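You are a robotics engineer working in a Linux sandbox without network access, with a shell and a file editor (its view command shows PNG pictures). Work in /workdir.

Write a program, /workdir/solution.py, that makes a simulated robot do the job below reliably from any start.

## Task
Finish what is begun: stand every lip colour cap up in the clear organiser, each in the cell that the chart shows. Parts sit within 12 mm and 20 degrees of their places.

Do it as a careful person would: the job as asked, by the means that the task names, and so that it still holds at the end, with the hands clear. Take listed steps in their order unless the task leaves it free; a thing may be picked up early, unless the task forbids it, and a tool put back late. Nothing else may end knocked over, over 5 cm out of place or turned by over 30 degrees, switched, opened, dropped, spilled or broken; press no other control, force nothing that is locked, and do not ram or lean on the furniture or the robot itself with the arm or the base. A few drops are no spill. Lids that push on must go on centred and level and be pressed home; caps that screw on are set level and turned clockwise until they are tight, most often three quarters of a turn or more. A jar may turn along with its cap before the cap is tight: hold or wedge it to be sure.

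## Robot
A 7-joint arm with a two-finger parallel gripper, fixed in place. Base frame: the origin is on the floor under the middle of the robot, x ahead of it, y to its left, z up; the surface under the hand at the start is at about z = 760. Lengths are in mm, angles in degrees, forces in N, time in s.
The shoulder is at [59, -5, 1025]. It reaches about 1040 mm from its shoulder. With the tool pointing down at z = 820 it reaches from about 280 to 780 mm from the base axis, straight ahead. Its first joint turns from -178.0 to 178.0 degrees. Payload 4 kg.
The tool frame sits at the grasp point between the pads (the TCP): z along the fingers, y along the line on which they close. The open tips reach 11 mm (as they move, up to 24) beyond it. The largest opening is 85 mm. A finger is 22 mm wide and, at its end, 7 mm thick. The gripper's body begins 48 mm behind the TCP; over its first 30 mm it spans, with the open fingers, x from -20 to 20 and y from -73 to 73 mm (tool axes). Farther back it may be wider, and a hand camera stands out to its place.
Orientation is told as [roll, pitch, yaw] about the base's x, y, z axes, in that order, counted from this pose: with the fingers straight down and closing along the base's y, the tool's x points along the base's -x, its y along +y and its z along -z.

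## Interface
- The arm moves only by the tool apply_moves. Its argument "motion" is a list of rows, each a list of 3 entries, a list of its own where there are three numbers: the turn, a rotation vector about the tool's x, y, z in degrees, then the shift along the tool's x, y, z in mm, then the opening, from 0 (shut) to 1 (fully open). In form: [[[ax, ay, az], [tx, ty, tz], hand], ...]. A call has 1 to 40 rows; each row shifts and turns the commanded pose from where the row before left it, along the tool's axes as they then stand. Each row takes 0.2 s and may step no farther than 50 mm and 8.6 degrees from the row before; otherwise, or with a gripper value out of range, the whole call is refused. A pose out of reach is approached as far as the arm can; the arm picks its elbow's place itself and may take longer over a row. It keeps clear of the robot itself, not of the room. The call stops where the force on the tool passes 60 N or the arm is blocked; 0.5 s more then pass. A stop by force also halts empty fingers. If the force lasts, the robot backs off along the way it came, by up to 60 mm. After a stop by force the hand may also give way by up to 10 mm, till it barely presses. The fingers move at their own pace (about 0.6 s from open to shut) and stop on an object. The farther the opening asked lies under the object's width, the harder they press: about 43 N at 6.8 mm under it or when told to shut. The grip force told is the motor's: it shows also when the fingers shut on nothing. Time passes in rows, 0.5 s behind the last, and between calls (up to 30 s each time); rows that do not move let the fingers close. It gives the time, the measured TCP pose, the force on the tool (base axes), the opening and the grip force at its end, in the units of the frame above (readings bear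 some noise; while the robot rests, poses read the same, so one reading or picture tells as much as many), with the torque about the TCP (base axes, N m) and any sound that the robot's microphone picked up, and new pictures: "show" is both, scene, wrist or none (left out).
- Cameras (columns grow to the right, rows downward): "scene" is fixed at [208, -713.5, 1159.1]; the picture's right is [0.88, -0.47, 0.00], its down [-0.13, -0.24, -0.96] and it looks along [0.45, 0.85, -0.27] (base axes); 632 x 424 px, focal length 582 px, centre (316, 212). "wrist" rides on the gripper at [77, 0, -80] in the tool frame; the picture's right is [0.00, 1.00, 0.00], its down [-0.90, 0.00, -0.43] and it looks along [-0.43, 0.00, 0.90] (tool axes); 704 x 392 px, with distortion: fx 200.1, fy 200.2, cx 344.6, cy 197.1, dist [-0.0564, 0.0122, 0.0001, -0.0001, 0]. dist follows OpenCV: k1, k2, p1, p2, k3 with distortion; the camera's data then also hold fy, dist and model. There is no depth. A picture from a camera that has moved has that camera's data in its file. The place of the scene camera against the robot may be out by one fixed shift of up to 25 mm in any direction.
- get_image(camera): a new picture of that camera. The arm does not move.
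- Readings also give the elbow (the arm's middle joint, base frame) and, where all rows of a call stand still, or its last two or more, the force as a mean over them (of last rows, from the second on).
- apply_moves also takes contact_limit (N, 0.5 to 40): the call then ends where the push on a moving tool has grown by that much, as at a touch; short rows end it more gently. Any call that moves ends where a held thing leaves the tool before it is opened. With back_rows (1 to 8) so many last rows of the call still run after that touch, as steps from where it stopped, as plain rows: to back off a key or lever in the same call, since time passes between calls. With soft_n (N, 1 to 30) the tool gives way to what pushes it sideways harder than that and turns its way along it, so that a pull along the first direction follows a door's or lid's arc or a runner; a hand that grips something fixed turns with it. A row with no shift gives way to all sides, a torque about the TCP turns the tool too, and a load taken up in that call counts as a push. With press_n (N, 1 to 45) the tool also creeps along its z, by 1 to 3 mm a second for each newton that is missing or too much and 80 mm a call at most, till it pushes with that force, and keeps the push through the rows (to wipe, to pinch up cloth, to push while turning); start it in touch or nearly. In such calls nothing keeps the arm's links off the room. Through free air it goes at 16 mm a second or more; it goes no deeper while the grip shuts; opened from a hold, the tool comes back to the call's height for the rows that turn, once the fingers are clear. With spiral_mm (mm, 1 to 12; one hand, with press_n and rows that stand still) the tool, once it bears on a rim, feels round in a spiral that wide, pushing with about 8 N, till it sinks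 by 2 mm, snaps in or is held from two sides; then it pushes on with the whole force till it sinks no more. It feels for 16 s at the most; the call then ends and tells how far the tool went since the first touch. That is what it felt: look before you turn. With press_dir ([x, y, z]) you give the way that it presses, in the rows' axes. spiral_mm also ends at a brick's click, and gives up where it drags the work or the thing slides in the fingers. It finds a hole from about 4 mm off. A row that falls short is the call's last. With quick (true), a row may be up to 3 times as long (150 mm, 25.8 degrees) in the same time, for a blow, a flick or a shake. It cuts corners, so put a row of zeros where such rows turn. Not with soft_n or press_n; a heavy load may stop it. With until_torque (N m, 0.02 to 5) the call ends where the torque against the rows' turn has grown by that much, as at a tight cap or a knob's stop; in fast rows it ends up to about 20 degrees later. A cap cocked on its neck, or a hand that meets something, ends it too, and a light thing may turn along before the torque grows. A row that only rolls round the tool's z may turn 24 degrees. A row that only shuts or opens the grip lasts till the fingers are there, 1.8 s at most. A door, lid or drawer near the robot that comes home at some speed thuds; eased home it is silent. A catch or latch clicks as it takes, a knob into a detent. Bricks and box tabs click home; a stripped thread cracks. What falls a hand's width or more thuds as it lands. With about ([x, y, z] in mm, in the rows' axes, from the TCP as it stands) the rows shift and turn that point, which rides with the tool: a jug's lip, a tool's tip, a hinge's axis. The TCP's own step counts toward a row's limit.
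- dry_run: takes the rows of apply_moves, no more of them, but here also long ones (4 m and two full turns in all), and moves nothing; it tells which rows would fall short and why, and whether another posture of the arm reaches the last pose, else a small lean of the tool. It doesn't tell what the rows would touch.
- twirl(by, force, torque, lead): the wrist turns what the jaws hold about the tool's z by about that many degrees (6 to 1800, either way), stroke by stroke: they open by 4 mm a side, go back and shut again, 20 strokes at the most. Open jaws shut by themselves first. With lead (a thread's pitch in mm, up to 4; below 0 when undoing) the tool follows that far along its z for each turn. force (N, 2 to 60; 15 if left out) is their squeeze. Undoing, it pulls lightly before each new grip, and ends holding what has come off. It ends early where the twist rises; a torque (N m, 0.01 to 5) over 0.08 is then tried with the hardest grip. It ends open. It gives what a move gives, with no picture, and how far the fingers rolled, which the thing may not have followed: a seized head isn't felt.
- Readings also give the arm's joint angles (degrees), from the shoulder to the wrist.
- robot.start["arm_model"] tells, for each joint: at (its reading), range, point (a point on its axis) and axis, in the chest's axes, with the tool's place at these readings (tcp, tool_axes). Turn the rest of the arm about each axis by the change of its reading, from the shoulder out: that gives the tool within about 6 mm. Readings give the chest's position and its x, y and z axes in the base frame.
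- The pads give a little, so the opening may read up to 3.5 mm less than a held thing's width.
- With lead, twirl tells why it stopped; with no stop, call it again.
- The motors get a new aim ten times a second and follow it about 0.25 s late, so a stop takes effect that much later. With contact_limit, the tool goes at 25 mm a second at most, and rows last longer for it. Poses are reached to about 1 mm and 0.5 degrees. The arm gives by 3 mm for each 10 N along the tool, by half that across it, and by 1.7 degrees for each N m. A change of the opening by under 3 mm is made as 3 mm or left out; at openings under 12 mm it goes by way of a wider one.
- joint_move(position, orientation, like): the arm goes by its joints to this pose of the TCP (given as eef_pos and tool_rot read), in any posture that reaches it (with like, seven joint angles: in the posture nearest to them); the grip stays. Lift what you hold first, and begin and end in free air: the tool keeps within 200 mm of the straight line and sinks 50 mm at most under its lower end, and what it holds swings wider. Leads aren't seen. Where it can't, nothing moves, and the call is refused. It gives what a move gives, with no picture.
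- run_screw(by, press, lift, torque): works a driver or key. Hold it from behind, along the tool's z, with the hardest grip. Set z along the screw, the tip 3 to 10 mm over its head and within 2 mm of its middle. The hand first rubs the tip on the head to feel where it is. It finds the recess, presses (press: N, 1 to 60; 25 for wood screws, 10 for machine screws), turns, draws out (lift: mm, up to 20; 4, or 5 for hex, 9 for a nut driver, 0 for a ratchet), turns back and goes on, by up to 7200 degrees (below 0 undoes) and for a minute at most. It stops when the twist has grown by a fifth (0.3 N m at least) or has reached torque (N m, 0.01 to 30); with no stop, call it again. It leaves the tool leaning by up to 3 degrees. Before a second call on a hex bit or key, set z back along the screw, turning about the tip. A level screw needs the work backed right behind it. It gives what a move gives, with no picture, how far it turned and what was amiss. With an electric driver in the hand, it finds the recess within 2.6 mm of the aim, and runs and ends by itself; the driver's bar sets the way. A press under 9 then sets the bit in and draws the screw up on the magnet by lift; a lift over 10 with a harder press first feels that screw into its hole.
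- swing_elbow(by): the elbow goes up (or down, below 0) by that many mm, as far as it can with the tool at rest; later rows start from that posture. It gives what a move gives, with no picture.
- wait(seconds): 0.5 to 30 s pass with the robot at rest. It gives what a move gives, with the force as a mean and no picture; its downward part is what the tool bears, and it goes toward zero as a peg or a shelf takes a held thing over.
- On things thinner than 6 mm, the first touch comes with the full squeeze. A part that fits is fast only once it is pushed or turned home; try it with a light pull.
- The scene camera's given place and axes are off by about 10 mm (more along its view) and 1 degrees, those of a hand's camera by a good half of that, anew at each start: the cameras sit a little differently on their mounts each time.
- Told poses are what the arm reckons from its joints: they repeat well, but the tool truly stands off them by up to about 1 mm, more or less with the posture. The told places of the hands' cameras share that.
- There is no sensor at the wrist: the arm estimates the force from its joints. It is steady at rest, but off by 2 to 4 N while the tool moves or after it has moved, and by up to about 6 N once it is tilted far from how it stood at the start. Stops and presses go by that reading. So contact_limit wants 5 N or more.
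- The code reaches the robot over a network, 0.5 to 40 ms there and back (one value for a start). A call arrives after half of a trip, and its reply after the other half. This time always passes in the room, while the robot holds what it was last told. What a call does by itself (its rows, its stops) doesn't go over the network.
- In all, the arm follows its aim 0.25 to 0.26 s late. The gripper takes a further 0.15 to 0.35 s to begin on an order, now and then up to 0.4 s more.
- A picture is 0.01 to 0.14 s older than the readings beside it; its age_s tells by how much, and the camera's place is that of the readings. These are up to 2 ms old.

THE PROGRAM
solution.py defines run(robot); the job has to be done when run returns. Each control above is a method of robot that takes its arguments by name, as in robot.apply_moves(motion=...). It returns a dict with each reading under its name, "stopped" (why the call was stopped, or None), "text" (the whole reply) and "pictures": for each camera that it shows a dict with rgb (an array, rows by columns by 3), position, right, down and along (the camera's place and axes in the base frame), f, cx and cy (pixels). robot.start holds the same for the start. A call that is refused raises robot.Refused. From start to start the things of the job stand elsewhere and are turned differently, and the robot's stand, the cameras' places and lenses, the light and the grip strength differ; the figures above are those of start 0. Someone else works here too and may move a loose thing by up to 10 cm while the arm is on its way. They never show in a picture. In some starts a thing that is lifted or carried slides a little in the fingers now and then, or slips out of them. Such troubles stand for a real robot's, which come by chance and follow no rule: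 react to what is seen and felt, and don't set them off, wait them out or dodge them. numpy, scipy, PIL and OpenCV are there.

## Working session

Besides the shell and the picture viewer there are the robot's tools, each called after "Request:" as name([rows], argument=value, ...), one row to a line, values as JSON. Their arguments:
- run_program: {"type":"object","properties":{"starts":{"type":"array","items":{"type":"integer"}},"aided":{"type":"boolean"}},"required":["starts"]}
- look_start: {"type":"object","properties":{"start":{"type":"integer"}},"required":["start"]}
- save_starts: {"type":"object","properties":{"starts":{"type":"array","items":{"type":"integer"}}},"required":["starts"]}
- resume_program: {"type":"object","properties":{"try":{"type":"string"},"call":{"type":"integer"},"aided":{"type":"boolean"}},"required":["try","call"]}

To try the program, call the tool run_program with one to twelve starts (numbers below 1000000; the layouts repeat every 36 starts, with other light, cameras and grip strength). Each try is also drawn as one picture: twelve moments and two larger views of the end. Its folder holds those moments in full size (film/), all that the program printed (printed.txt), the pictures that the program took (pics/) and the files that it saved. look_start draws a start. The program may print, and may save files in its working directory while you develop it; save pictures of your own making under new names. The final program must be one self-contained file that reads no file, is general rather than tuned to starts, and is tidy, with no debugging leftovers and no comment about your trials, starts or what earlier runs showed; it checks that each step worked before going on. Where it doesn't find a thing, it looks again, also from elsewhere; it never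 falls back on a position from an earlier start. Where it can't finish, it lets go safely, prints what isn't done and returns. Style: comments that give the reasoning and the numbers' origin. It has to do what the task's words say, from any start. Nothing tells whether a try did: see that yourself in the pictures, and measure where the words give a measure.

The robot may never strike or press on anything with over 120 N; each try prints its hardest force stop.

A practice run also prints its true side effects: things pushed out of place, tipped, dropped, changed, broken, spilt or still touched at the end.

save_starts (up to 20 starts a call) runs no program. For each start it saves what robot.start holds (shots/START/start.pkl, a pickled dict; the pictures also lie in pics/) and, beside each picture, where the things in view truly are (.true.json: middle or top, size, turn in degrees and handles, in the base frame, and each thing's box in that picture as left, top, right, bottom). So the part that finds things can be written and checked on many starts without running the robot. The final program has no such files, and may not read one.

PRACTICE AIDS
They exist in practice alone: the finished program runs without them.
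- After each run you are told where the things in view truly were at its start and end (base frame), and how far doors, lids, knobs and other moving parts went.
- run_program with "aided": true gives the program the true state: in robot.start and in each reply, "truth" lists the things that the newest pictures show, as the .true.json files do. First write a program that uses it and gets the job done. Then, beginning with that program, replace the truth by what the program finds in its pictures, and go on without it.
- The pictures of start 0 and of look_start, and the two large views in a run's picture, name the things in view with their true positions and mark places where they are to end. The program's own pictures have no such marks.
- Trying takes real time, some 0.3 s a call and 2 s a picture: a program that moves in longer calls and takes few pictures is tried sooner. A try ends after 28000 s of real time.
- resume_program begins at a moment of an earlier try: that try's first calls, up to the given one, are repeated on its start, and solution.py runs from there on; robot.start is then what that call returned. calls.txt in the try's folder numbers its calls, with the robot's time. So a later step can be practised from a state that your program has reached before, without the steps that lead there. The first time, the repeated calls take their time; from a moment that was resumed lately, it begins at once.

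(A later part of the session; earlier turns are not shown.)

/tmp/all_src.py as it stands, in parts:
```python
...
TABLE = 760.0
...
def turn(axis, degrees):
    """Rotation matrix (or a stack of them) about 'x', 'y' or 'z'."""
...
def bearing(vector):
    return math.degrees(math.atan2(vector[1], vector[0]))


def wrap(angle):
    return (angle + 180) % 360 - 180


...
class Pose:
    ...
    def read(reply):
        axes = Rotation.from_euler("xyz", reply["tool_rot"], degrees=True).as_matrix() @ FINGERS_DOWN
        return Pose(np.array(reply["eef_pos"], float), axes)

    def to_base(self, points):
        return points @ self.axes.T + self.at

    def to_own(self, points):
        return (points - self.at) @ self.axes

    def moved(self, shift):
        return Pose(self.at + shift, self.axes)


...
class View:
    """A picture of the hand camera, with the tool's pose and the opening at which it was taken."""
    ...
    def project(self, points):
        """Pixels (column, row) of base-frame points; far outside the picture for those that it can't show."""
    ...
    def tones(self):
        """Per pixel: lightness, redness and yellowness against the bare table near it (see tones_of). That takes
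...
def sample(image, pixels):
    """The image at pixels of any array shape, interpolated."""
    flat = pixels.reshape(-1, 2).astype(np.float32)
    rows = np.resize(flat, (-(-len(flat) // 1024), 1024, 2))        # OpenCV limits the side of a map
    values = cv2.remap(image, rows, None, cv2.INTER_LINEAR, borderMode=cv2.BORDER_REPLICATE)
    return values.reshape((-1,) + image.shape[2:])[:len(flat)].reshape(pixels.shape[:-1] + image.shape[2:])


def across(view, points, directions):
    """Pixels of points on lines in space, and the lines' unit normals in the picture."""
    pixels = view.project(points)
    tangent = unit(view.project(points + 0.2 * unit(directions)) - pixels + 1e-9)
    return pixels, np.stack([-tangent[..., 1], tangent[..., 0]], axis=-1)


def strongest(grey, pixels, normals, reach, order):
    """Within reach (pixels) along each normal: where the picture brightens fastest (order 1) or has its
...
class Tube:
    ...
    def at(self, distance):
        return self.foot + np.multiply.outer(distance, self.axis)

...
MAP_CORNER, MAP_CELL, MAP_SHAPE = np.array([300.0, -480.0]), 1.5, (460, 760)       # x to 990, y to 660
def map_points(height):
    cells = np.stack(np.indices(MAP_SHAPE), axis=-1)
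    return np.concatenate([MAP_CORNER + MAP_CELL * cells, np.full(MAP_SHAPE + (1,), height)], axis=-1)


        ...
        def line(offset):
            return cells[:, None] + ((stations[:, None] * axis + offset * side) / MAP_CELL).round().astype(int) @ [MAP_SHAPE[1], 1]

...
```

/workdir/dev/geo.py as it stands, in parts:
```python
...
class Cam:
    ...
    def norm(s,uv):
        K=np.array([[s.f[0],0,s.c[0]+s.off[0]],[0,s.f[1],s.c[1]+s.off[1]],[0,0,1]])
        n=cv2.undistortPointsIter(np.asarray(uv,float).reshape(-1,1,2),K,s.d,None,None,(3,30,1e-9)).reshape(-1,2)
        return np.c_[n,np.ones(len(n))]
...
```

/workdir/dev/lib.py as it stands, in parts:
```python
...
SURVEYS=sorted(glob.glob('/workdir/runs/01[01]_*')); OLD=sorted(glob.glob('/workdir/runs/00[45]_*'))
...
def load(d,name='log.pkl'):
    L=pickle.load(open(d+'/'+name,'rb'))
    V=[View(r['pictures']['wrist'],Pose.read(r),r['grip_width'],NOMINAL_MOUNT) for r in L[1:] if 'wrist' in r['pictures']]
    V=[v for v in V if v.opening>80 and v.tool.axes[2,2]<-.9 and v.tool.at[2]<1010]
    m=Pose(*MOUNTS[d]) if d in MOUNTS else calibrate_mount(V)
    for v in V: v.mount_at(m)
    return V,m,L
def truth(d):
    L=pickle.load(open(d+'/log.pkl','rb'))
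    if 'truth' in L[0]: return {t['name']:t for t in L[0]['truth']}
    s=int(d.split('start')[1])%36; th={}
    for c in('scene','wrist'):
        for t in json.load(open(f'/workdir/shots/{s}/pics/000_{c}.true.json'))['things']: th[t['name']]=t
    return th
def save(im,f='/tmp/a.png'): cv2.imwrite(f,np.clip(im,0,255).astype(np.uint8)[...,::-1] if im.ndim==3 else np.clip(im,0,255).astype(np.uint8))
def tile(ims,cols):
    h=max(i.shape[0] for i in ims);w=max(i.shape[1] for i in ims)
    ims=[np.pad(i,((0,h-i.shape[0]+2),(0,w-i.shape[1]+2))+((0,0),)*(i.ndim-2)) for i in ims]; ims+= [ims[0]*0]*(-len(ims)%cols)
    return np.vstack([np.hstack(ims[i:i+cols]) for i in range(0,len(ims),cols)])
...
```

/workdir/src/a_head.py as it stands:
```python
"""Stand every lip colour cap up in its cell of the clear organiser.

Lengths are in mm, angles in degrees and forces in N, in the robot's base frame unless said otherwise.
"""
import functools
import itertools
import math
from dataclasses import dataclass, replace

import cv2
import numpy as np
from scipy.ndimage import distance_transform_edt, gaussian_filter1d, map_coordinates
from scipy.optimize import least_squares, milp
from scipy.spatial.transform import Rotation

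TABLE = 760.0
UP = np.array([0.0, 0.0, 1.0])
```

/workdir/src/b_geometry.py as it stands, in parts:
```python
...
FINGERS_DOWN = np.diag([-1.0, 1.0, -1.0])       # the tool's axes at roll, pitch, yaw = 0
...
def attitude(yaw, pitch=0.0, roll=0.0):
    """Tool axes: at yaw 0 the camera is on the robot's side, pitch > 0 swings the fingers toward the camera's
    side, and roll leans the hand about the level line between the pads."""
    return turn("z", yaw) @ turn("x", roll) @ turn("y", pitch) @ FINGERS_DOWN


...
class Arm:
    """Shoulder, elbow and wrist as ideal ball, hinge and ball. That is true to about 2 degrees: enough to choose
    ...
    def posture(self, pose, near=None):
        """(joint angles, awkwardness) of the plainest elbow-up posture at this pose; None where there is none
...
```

View /tmp/a.png

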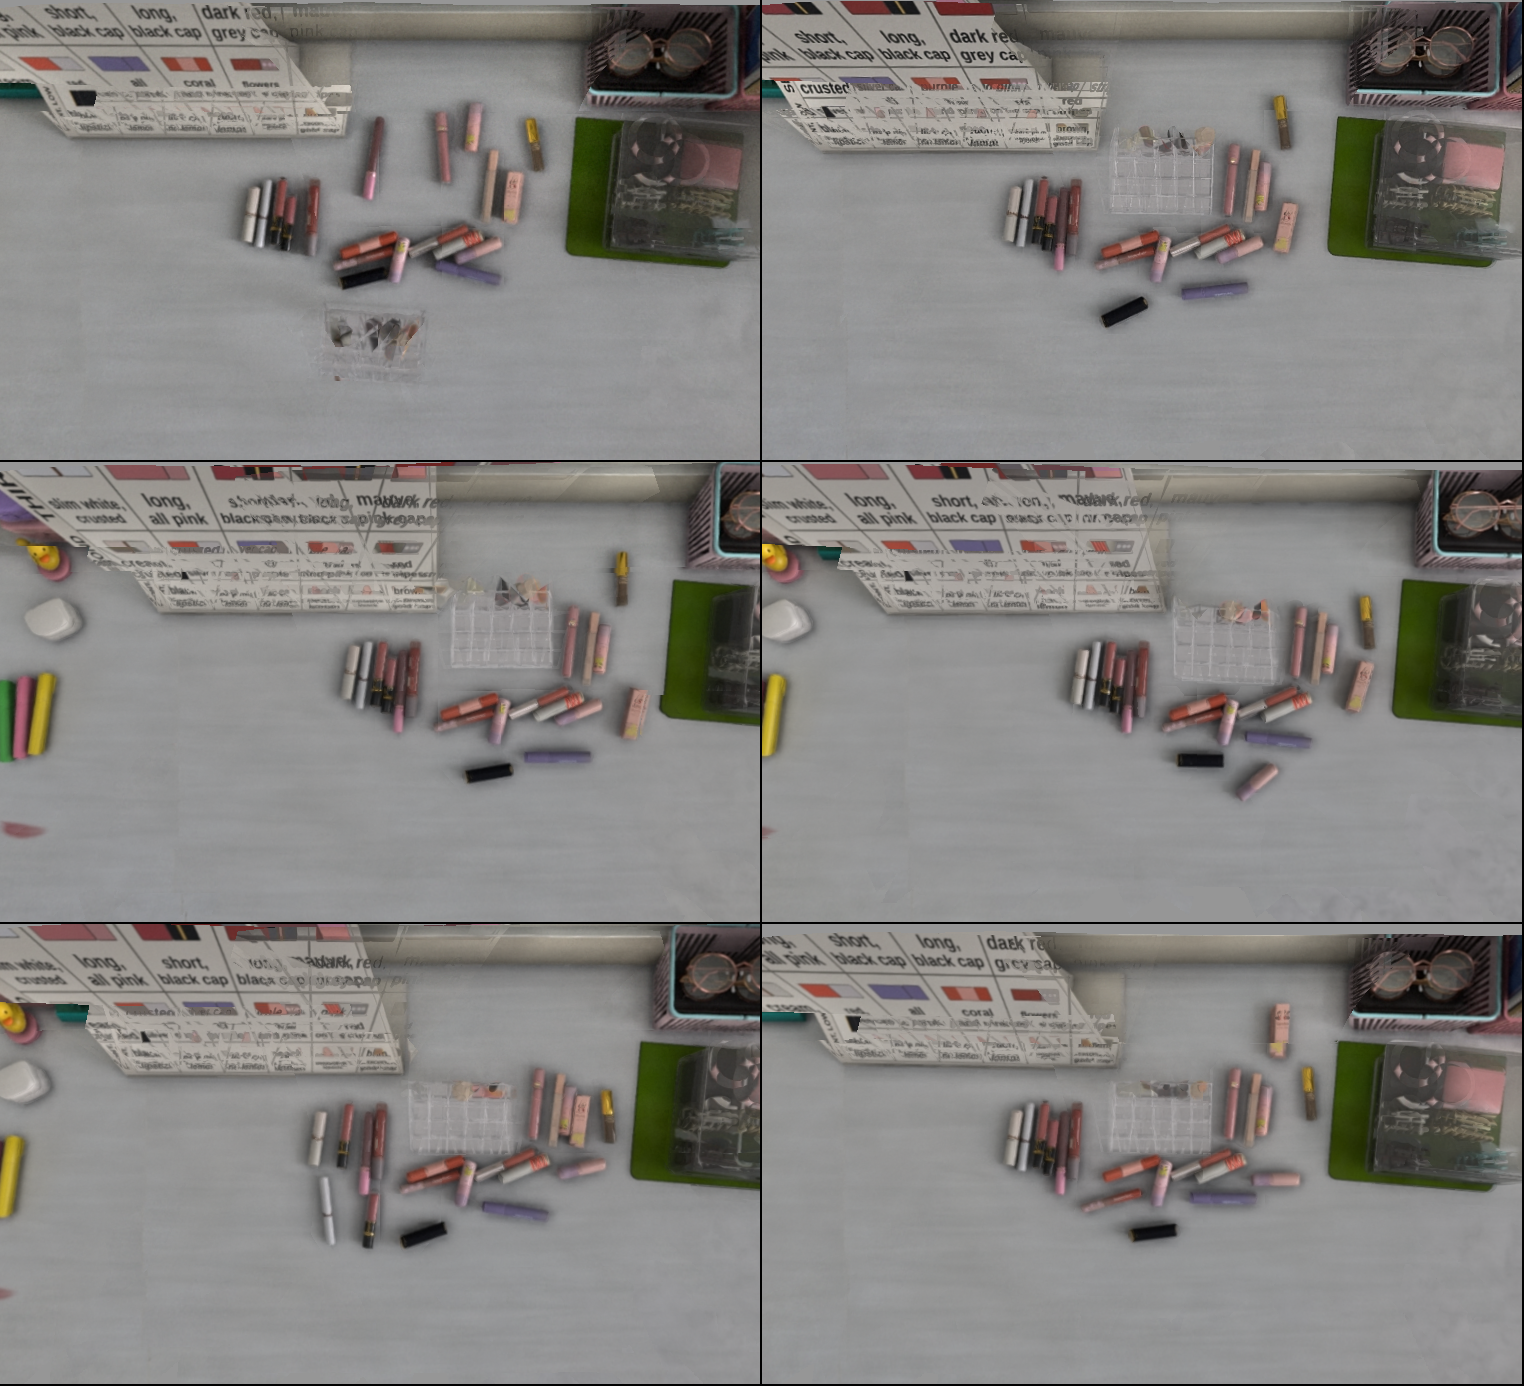

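```bash
cd /workdir; cat > src/f_organiser.py <<'E'
# ---------------------------------------------------------------- the organiser

# Its own frame lies on the table under its middle, x toward its back. It is a stair of 4 rows of 6 cells; the
# sizes were measured in the hand camera's pictures and the floors by touch.
CELL_PITCH, CELL_WIDTH, HALF_DEPTH, HALF_WIDTH = 25.0, 23.0, 51.0, 76.0
FLOORS = (2.0, 11.0, 19.0, 27.0)        # from the front row to the back row


def rim_height(x):
    return np.minimum(47.6 + 0.4 * x, 63)


def cell_floor(row, column):
    """The middle of a cell's floor; row 0 is the front one and column 0 the left one as the robot sees them."""
    return np.array([(row - 1.5) * CELL_PITCH, (2.5 - column) * CELL_PITCH, FLOORS[row]])


def rim_marks():
    """Points on the walls' upper edges, which show as thin bright lines, with the edges' directions and rows."""
    marks = []
    for row, step in itertools.product(range(4), (-6, -2, 2, 6)):
        x = cell_floor(row, 0)[0]
        marks += [(x - 12.5, y + step, rim_height(x - 12.5), 0, 1, 0, row) for y in np.arange(-62.5, 63, 25)]
        marks += [(x + step, y, rim_height(x + step), 1, 0, 0.4, row) for y in np.arange(-75, 76, 25)]
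    marks = np.array(marks)
    return marks[:, :3], marks[:, 3:6], marks[:, 6]


RIM_POINTS, RIM_DIRECTIONS, RIM_ROWS = rim_marks()


def organiser_at(x, y, heading):
    return Pose(np.array([x, y, TABLE]), turn("z", heading))


def organiser_outline(organiser):
    corners = itertools.product((-HALF_DEPTH, HALF_DEPTH), (-HALF_WIDTH, HALF_WIDTH), (0, 1))
    return organiser.to_base(np.array([(x, y, top * rim_height(x)) for x, y, top in corners]))


def guess_organiser(sights):
    """Sweep the grid of rims over maps of thin bright lines, one map for each row's height. The open side faces
    the robot, as its chart does."""
    lines = np.zeros((4, 2) + MAP_SHAPE, np.float32)
    for row in range(4):
        points = map_points(TABLE + rim_height(cell_floor(row, 0)[0] - 6))
        total = 1e-3
        for view, visible in sights:
            pixels = view.project(points)
            lightness = sample(view.tones[..., 0], pixels)
            weight = sample(visible, pixels) * np.exp(-(np.linalg.norm(points - view.camera.at, axis=-1) / 250) ** 2)
            total = total + weight
            for way in (0, 1):
                flanks = np.roll(lightness, 2, axis=way), np.roll(lightness, -2, axis=way)
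                ridge = np.clip(lightness - np.maximum(*flanks), 0, 0.04) * (np.minimum(*flanks) > -0.15)
                lines[row, way] += weight * ridge
        lines[row] /= total + 0.1
    best = (-np.inf, None)
    for heading in range(-24, 25, 2):
        cells = (RIM_POINTS @ turn("z", heading).T)[:, :2] / MAP_CELL
        score = np.zeros((MAP_SHAPE[0] - 130, MAP_SHAPE[1] - 130), np.float32)
        for (i, j), row, direction in zip(cells.round().astype(int) + 65, RIM_ROWS, RIM_DIRECTIONS):
            score += lines[int(row), int(direction[0]), i:i + score.shape[0], j:j + score.shape[1]]
        place = MAP_CORNER + MAP_CELL * (np.array(np.unravel_index(score.argmax(), score.shape)) + 65)
        best = max(best, (score.max(), (*place, heading)))
    return organiser_at(*best[1])


def fit_organiser(sights, guess):
    """The organiser's pose from its rims within a few mm of the guess, and the share of the rims in sight that
    were found there."""
    start = np.array([*guess.at[:2], bearing(guess.axes[:, 0])])
    place = start
    for reach in (4, 2.5, 1.5):
        organiser, matches, in_sight = organiser_at(*place), [], 0
        for view, visible in sights:
            points = organiser.to_base(RIM_POINTS)
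            pixels, normals = across(view, points, RIM_DIRECTIONS @ organiser.axes.T)
            found, strength = strongest(view.grey, pixels, normals, reach, order=2)
            flanks = [found + side * normals for side in (-2.5, 2.5)]
            seen = (np.linalg.norm(points - view.camera.at, axis=1) < 330) & (sample(visible, pixels) > 0.99)
            seen &= np.minimum(*(sample(view.tones[..., 0], flank) for flank in flanks)) > -0.25
            good = seen & (strength > 0.015 * sample(view.grey, pixels))
            matches.append((view, RIM_POINTS[good], found[good], normals[good]))
            in_sight += seen.sum()

        def misfit(place):      # the tail is a weak pull toward the guess, for when few rims show
            organiser = organiser_at(*place)
            gaps = [((view.project(organiser.to_base(points)) - found) * normals).sum(axis=1)
                    for view, points, found, normals in matches]
            return np.concatenate(gaps + [0.3 * (place - start)])

        place = least_squares(misfit, place, loss="cauchy", f_scale=0.5).x
    return organiser_at(*place), (abs(misfit(place)[:-3]) < 0.8).sum() / max(in_sight, 30)
E
cat > /tmp/o.py <<'E'
exec(open('/workdir/dev/lib.py').read())
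out={}
for d in (OLD+SURVEYS)[int(sys.argv[1])::2]:
    V,m,L=load(d); s=[(v,v.open_sky) for v in V]; t0=time.time()
    g=guess_organiser(s); t1=time.time(); o,q=fit_organiser(s,g); t=truth(d)['clear lipstick organiser']
    alt=[fit_organiser(s,o.moved(o.axes@np.array(x)))[1] for x in([25,0,0],[-25,0,0],[0,25,0],[0,-25,0],[10,10,0])]
    print(d[14:],'%.1f %.1f'%(t1-t0,time.time()-t1),g.at[:2]-t['centre'][:2],o.at[:2]-t['centre'][:2],round(bearing(o.axes[:,0])-wrap(t['yaw']+90),1),round(q,2),np.array(alt),flush=True)
E
python /tmp/o.py 0 > /tmp/o0 & python /tmp/o.py 1; wait; cat /tmp/o0
```

```text
004_start4 1.5 1.4 [1.  0.5] [-0.66  0.15] -0.3 0.74 [0.43 0.48 0.6  0.66 0.24]
005_start18 1.5 1.4 [-1.5 -1. ] [-0.68 -0.91] -0.2 0.96 [0.39 0.34 0.84 0.91 0.18]
005_start20 1.5 1.3 [-1.5 -0.5] [-0.84 -0.85] -0.4 0.92 [0.41 0.34 0.79 0.89 0.14]
005_start6 1.6 1.6 [-0.5  0. ] [-0.68  0.2 ] 0.2 0.82 [0.46 0.47 0.66 0.76 0.2 ]
011_start38 1.7 1.6 [-1.5  1.5] [-0.5   0.95] 0.2 0.92 [0.43 0.35 0.82 0.88 0.18]
011_start47 1.5 1.6 [-2.   0.5] [-0.75 -0.19] -0.5 0.88 [0.41 0.26 0.74 0.85 0.12]
011_start51 1.6 1.5 [-1. -1.] [-0.27 -1.19] -0.4 0.9 [0.26 0.33 0.79 0.86 0.12]
011_start66 1.4 1.6 [ 0. -2.] [ 0.08 -1.64] -0.4 0.92 [0.41 0.47 0.8  0.89 0.27]
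011_start70 1.5 1.5 [-1.  0.] [-0.43  0.28] -0.0 0.97 [0.37 0.23 0.81 0.89 0.18]
004_start0 1.4 1.4 [-0.5  0. ] [-0.62  0.18] 0.2 0.78 [0.28 0.38 0.64 0.68 0.14]
005_start1 1.5 1.4 [-1.5 -0.5] [-0.57 -0.21] -0.2 0.96 [0.34 0.31 0.84 0.92 0.15]
005_start19 1.4 1.3 [-2.5  0. ] [-1.58 -0.68] -0.3 0.89 [0.32 0.3  0.75 0.84 0.17]
005_start26 1.4 1.6 [-1.5  0.5] [-0.09  0.06] 0.4 0.96 [0.39 0.28 0.82 0.91 0.12]
010_start13 1.5 1.7 [-1.  0.] [-1.11 -0.41] -0.4 0.79 [0.44 0.47 0.62 0.69 0.18]
011_start43 1.5 1.7 [-1.5 -1. ] [-0.91 -1.42] -0.1 0.92 [0.35 0.25 0.79 0.88 0.1 ]
011_start50 1.5 1.4 [-1.  0.] [-0.67 -0.56] -0.3 0.87 [0.31 0.34 0.72 0.81 0.14]
011_start64 1.5 1.7 [-1. -1.] [-0.53 -0.53] -0.2 0.94 [0.36 0.38 0.82 0.91 0.22]
011_start69 1.5 1.5 [ 0.5 -0.5] [ 0.84 -0.01] -0.2 0.87 [0.34 0.38 0.7  0.79 0.2 ]
011_start72 1.4 1.4 [-0.5  0. ] [-1.15 -0.13] 0.2 0.75 [0.23 0.34 0.63 0.65 0.09]
```

```bash
cd /workdir; cat > /tmp/main.py <<'E'
import pickle,time
def trace(*a): print(*a,file=open('trace.txt','a'))
def run(robot):
    arm=Arm(robot.start); log=[robot.start]; seen={}
    def swing(p):
        q=arm.posture(p,np.array(log[-1]['joint angles']))[0]
        rot=Rotation.from_matrix(p.axes@FINGERS_DOWN).as_euler('xyz',degrees=True)
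        robot.joint_move(position=p.at.tolist(),orientation=rot.tolist(),like=q.tolist())
        r=robot.apply_moves(motion=[[[0,0,0],[0,0,0],1]],show='wrist'); log.append(r)
        trace([t['name'] for t in r['truth']])
        for t in r['truth']: seen[t['name']]=t
    swing(Pose(np.array([520.,100,990]),attitude(0,0)))
    swing(Pose(np.array([520.,100,970]),attitude(0,15)))
    swing(Pose(np.array([440.,100,950]),attitude(0,-28)))
    swing(Pose(np.array([750.,0,960]),attitude(0,-20)))
    swing(Pose(np.array([790.,0,860]),attitude(0,-30)))
    for t in seen.values(): trace(t)
    pickle.dump(log,open('log.pkl','wb'))
E
cat src/a_head.py src/b_geometry.py /tmp/main.py > solution.py
```

```text
(no output)
```

Request:
run_program(starts=[13], aided=true)

```text
start 13: the program ran to its end; ended at 31 s after 10 calls; force stops 0; side effects: none; picture: runs/012_start13/film.png
truly, at the start (base frame, mm): clear lipstick organiser middle [478.0, 102.0, 791.0], turned -94.0 degrees; black lipstick middle [568.0, 135.0, 770.0], turned -166.0 degrees; pale pink lemon-print lip gloss middle [611.0, 59.0, 769.0], turned 76.0 degrees; lilac-cap lip gloss middle [619.0, -67.0, 769.0], turned 22.0 degrees; peach lemon-print lip gloss middle [787.0, -50.0, 769.0], turned -97.0 degrees; square pink lipstick middle [671.0, -107.0, 771.0], turned -98.0 degrees; gold-cap lip gloss middle [759.0, -145.0, 768.0], turned -80.0 degrees; crusted cream lip oil middle [683.0, 281.0, 768.0], turned 81.0 degrees; silver-cap lip gloss middle [638.0, -18.0, 768.0], turned 24.0 degrees; purple lip cream middle [578.0, -55.0, 768.0], turned -14.0 degrees; coral and pink lip tint middle [620.0, 115.0, 768.0], turned -161.0 degrees; flower-cap lip gloss middle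 [606.0, 101.0, 767.0], turned 15.0 degrees; red-striped lip tint middle [631.0, -46.0, 769.0], turned 23.0 degrees; crusted white lip tint middle [687.0, 262.0, 766.0], turned 82.0 degrees; clear pink lip gloss middle [758.0, -7.0, 768.0], turned -86.0 degrees; short pink black-cap lip gloss middle [672.0, 224.0, 768.0], turned 83.0 degrees
truly, at the end (base frame, mm): clear lipstick organiser middle [478.0, 102.0, 791.0], turned -94.0 degrees; black lipstick middle [568.0, 135.0, 770.0], turned -166.0 degrees; pale pink lemon-print lip gloss middle [611.0, 59.0, 769.0], turned 76.0 degrees; lilac-cap lip gloss middle [619.0, -67.0, 769.0], turned 22.0 degrees; peach lemon-print lip gloss middle [787.0, -50.0, 769.0], turned -97.0 degrees; square pink lipstick middle [671.0, -107.0, 771.0], turned -98.0 degrees; gold-cap lip gloss middle [759.0, -145.0, 768.0], turned -80.0 degrees; crusted cream lip oil middle [683.0, 281.0, 768.0], turned 81.0 degrees; silver-cap lip gloss middle [638.0, -18.0, 768.0], turned 24.0 degrees; coral and pink lip tint middle [620.0, 115.0, 768.0], turned -161.0 degrees; flower-cap lip gloss middle [606.0, 101.0, 767.0], turned 15.0 degrees; red-striped lip tint middle [631.0, -46.0, 769.0], turned 23.0 degrees; crusted white lip tint middle [687.0, 262.0, 766.0], turned 82.0 degrees; clear pink lip gloss middle [758.0, -7.0, 768.0], turned -86.0 degrees; short pink black-cap lip gloss middle [672.0, 224.0, 768.0], turned 83.0 degrees; long red black-cap lip gloss middle [690.0, 239.0, 768.0], turned 83.0 degrees
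```

```bash
cd /workdir; cut -c1-260 runs/012_start13/trace.txt; python - <<'E'
exec(open('/workdir/dev/lib.py').read())
L=pickle.load(open('runs/012_start13/log.pkl','rb'))
save(tile([r['pictures']['wrist']['rgb'] for r in L[1:5]],2))
E
```

```text
['clear lipstick organiser', 'black lipstick', 'pale pink lemon-print lip gloss', 'lilac-cap lip gloss', 'peach lemon-print lip gloss', 'square pink lipstick', 'gold-cap lip gloss', 'crusted cream lip oil', 'silver-cap lip gloss', 'purple lip cream', 'coral an
['clear lipstick organiser', 'black lipstick', 'pale pink lemon-print lip gloss', 'lilac-cap lip gloss', 'peach lemon-print lip gloss', 'square pink lipstick', 'gold-cap lip gloss', 'crusted cream lip oil', 'silver-cap lip gloss', 'purple lip cream', 'coral an
['clear lipstick organiser', 'black lipstick', 'pale pink lemon-print lip gloss', 'lilac-cap lip gloss', 'peach lemon-print lip gloss', 'square pink lipstick', 'gold-cap lip gloss', 'crusted cream lip oil', 'silver-cap lip gloss', 'purple lip cream', 'coral an
['clear lipstick organiser', 'black lipstick', 'pale pink lemon-print lip gloss', 'lilac-cap lip gloss', 'peach lemon-print lip gloss', 'square pink lipstick', 'gold-cap lip gloss', 'crusted cream lip oil', 'silver-cap lip gloss', 'coral and pink lip tint', 'f
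['clear lipstick organiser', 'black lipstick', 'pale pink lemon-print lip gloss', 'lilac-cap lip gloss', 'peach lemon-print lip gloss', 'square pink lipstick', 'gold-cap lip gloss', 'crusted cream lip oil', 'silver-cap lip gloss', 'coral and pink lip tint', 'f
{'name': 'clear lipstick organiser', 'centre': [478.0, 102.0, 791.0], 'size': [152.0, 102.0, 63.0], 'yaw': -94.0, 'tilt': 0, 'foot_top_z': [760.0, 823.0]}
{'name': 'black lipstick', 'centre': [568.0, 135.0, 770.0], 'size': [20.0, 20.0, 27.0], 'yaw': -166.0, 'tilt': 90, 'foot_top_z': [757.0, 783.0]}
{'name': 'pale pink lemon-print lip gloss', 'centre': [611.0, 59.0, 769.0], 'size': [18.0, 18.0, 45.0], 'yaw': 76.0, 'tilt': 90, 'foot_top_z': [760.0, 778.0]}
{'name': 'lilac-cap lip gloss', 'centre': [619.0, -67.0, 769.0], 'size': [18.0, 18.0, 51.0], 'yaw': 22.0, 'tilt': 90, 'foot_top_z': [760.0, 778.0]}
{'name': 'peach lemon-print lip gloss', 'centre': [787.0, -50.0, 769.0], 'size': [18.0, 18.0, 49.0], 'yaw': -97.0, 'tilt': 90, 'foot_top_z': [757.0, 781.0]}
{'name': 'square pink lipstick', 'centre': [671.0, -107.0, 771.0], 'size': [20.0, 21.0, 27.0], 'yaw': -98.0, 'tilt': 90, 'foot_top_z': [760.0, 781.0]}
{'name': 'gold-cap lip gloss', 'centre': [759.0, -145.0, 768.0], 'size': [17.0, 16.0, 52.0], 'yaw': -80.0, 'tilt': 90, 'foot_top_z': [760.0, 776.0]}
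{'name': 'crusted cream lip oil', 'centre': [683.0, 281.0, 768.0], 'size': [16.0, 16.0, 51.0], 'yaw': 81.0, 'tilt': 90, 'foot_top_z': [760.0, 776.0]}
{'name': 'silver-cap lip gloss', 'centre': [638.0, -18.0, 768.0], 'size': [15.0, 15.0, 64.0], 'yaw': 24.0, 'tilt': 90, 'foot_top_z': [760.0, 775.0]}
{'name': 'purple lip cream', 'centre': [578.0, -55.0, 768.0], 'size': [17.0, 17.0, 74.0], 'yaw': -14.0, 'tilt': 90, 'foot_top_z': [757.0, 780.0]}
{'name': 'coral and pink lip tint', 'centre': [620.0, 115.0, 768.0], 'size': [16.0, 16.0, 71.0], 'yaw': -161.0, 'tilt': 90, 'foot_top_z': [760.0, 776.0]}
{'name': 'flower-cap lip gloss', 'centre': [606.0, 101.0, 767.0], 'size': [14.0, 13.0, 65.0], 'yaw': 15.0, 'tilt': 90, 'foot_top_z': [760.0, 773.0]}
{'name': 'red-striped lip tint', 'centre': [631.0, -46.0, 769.0], 'size': [18.0, 18.0, 37.0], 'yaw': 23.0, 'tilt': 90, 'foot_top_z': [760.0, 778.0]}
{'name': 'crusted white lip tint', 'centre': [687.0, 262.0, 766.0], 'size': [13.0, 12.0, 67.0], 'yaw': 82.0, 'tilt': 90, 'foot_top_z': [760.0, 772.0]}
{'name': 'clear pink lip gloss', 'centre': [758.0, -7.0, 768.0], 'size': [16.0, 16.0, 88.0], 'yaw': -86.0, 'tilt': 90, 'foot_top_z': [760.0, 776.0]}
{'name': 'short pink black-cap lip gloss', 'centre': [672.0, 224.0, 768.0], 'size': [16.0, 16.0, 54.0], 'yaw': 83.0, 'tilt': 90, 'foot_top_z': [760.0, 776.0]}
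{'name': 'long red black-cap lip gloss', 'centre': [690.0, 239.0, 768.0], 'size': [16.0, 16.0, 68.0], 'yaw': 83.0, 'tilt': 90, 'foot_top_z': [760.0, 776.0]}
```

View /tmp/a.png

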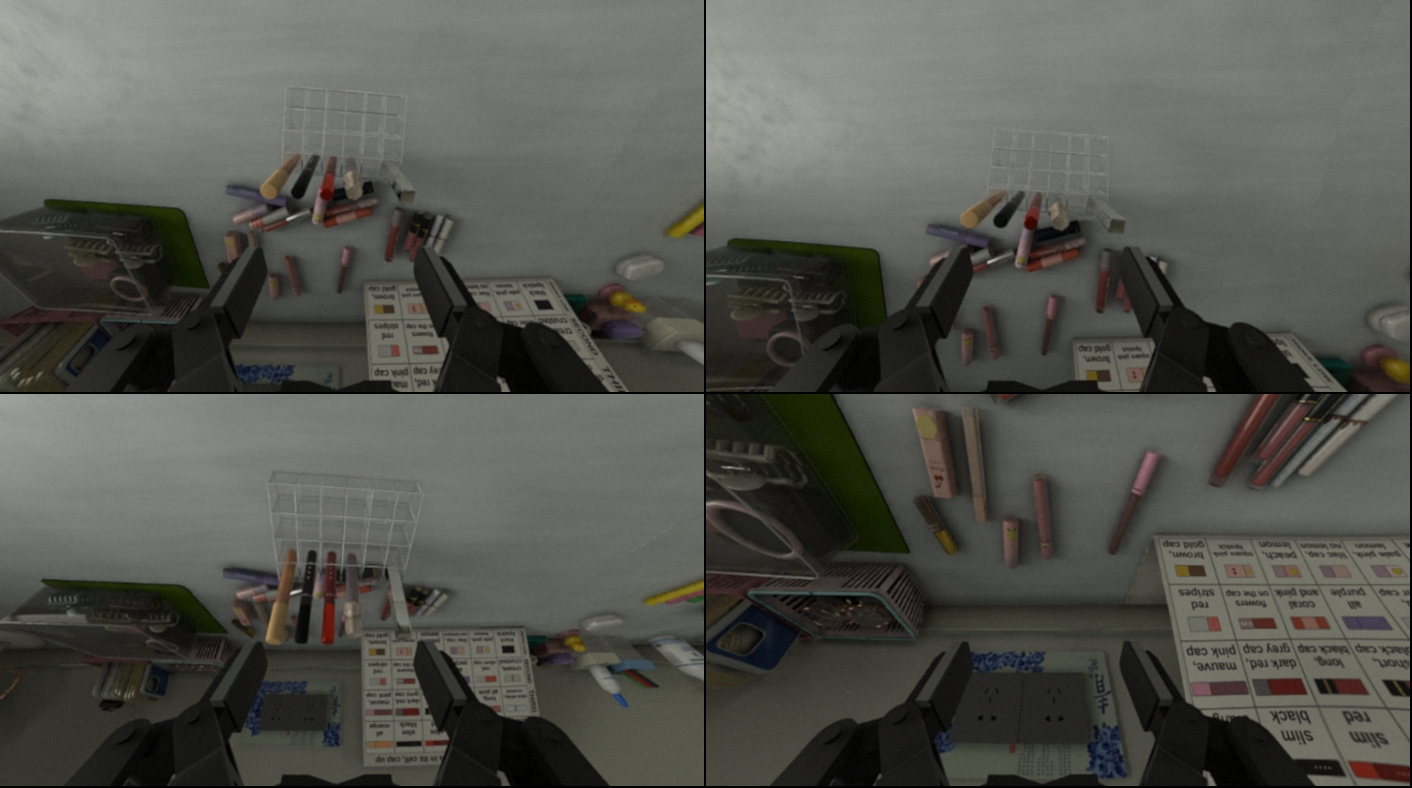

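```bash
cd /workdir; cat > /tmp/s.py <<'E'
exec(open('/workdir/dev/lib.py').read())
L=pickle.load(open('runs/012_start13/log.pkl','rb')); V0,m,L0=load(SURVEYS[0])
V=[View(r['pictures']['wrist'],Pose.read(r),85,m) for r in L[1:4]]
o,q=fit_organiser([(v,v.open_sky) for v in V],organiser_at(478,102,-4)); print(o.at,bearing(o.axes[:,0]),q)
def plane(v,o,x):
    Y,Z=np.meshgrid(np.arange(80,-80,-.25),np.arange(170,0,-.25)); P=o.to_base(np.stack([0*Y+x,Y,Z],-1))
    im=sample(v.rgb,v.project(P))*150/np.median(v.grey[:150]); im=im.clip(0,255).astype(np.uint8).copy()
    for z in range(10,170,10): cv2.line(im,(0,(170-z)*4),(640 if z%50==0 else 20,(170-z)*4),(0,255,0),1); cv2.putText(im,str(z),(22,(170-z)*4+4),0,.4,(255,255,0))
    for y in np.arange(-62.5,63,25): cv2.line(im,(int((80-y)*4),0),(int((80-y)*4),30),(0,255,0),1)
    print(o.to_own(v.camera.at))
    return im
V8,m8,L8=load(OLD[4]); o8,q=fit_organiser([(v,v.open_sky) for v in V8],guess_organiser([(v,v.open_sky) for v in V8]))
L8=[r for r in pickle.load(open('runs/008_start19/log.pkl','rb')) if 'wrist' in r.get('pictures',{})]
W=[View(r['pictures']['wrist'],Pose.read(r),r['grip_width'],m8) for r in L8]
print([(i,w.tool.at,w.opening) for i,w in enumerate(W)])
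save(tile([plane(V[2],o,37.5),plane(W[-1],o8,37.5)],2))
E
python /tmp/s.py
```

```text
[478.58 101.65 760.  ] -4.454193444571944 0.8776595744680851
[(0, array([ 404.9,  323.4, 1099.4]), 85.1), (1, array([668.3, 183.5, 810. ]), 20.0), (2, array([668.9, 185.4, 790.1]), 15.6), (3, array([667.1, 180.9, 850.7]), 15.6), (4, array([589.6, 349. , 835.4]), 28.1), (5, array([546.5, 349.1, 801.2]), 28.1), (6, array([546. , 350.5, 781. ]), 16.1), (7, array([545.8, 350.2, 841.4]), 16.1), (8, array([672.8,  27.1, 905.4]), 16.1), (9, array([673.4,  27.1, 854.1]), 16.1), (10, array([673.1,  26.2, 854.9]), 22.1), (11, array([649.5,  27.1, 898.9]), 22.1), (12, array([520. , 100.8, 980. ]), 22.1), (13, array([671.5, 164.2, 810.3]), 16.1), (14, array([671. , 163.2, 794.9]), 4.8), (15, array([670.7, 164.3, 854.2]), 4.4), (16, array([590.4, 350.3, 835.5]), 24.4), (17, array([536.9, 349.7, 800.4]), 24.4), (18, array([535.8, 350.5, 781.7]), 5.3), (19, array([535.9, 349.9, 842.1]), 5.3), (20, array([695.9,  25.8, 935.6]), 5.3), (21, array([695.4,  26.6, 859.9]), 5.3), (22, array([695.7,  26.1, 862. ]), 19.1), (23, array([672.2,  27.5, 906.1]), 19.1), (24, array([520.3,  99.5, 980.2]), 19.1), (25, array([532.5, -96.2, 811. ]), 25.3), (26, array([532.7, -95.5, 785.2]), 16.8), (27, array([532.8, -96.2, 855.6]), 16.8), (28, array([590. , 349.7, 835.3]), 28.8), (29, array([540.4, 368.7, 800.9]), 28.8), (30, array([539.9, 367.9, 781.3]), 16.8), (31, array([540. , 367.9, 841.6]), 16.8)]
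[-143.82   -9.93  218.59]
[-205.01  404.97  188.74]
```

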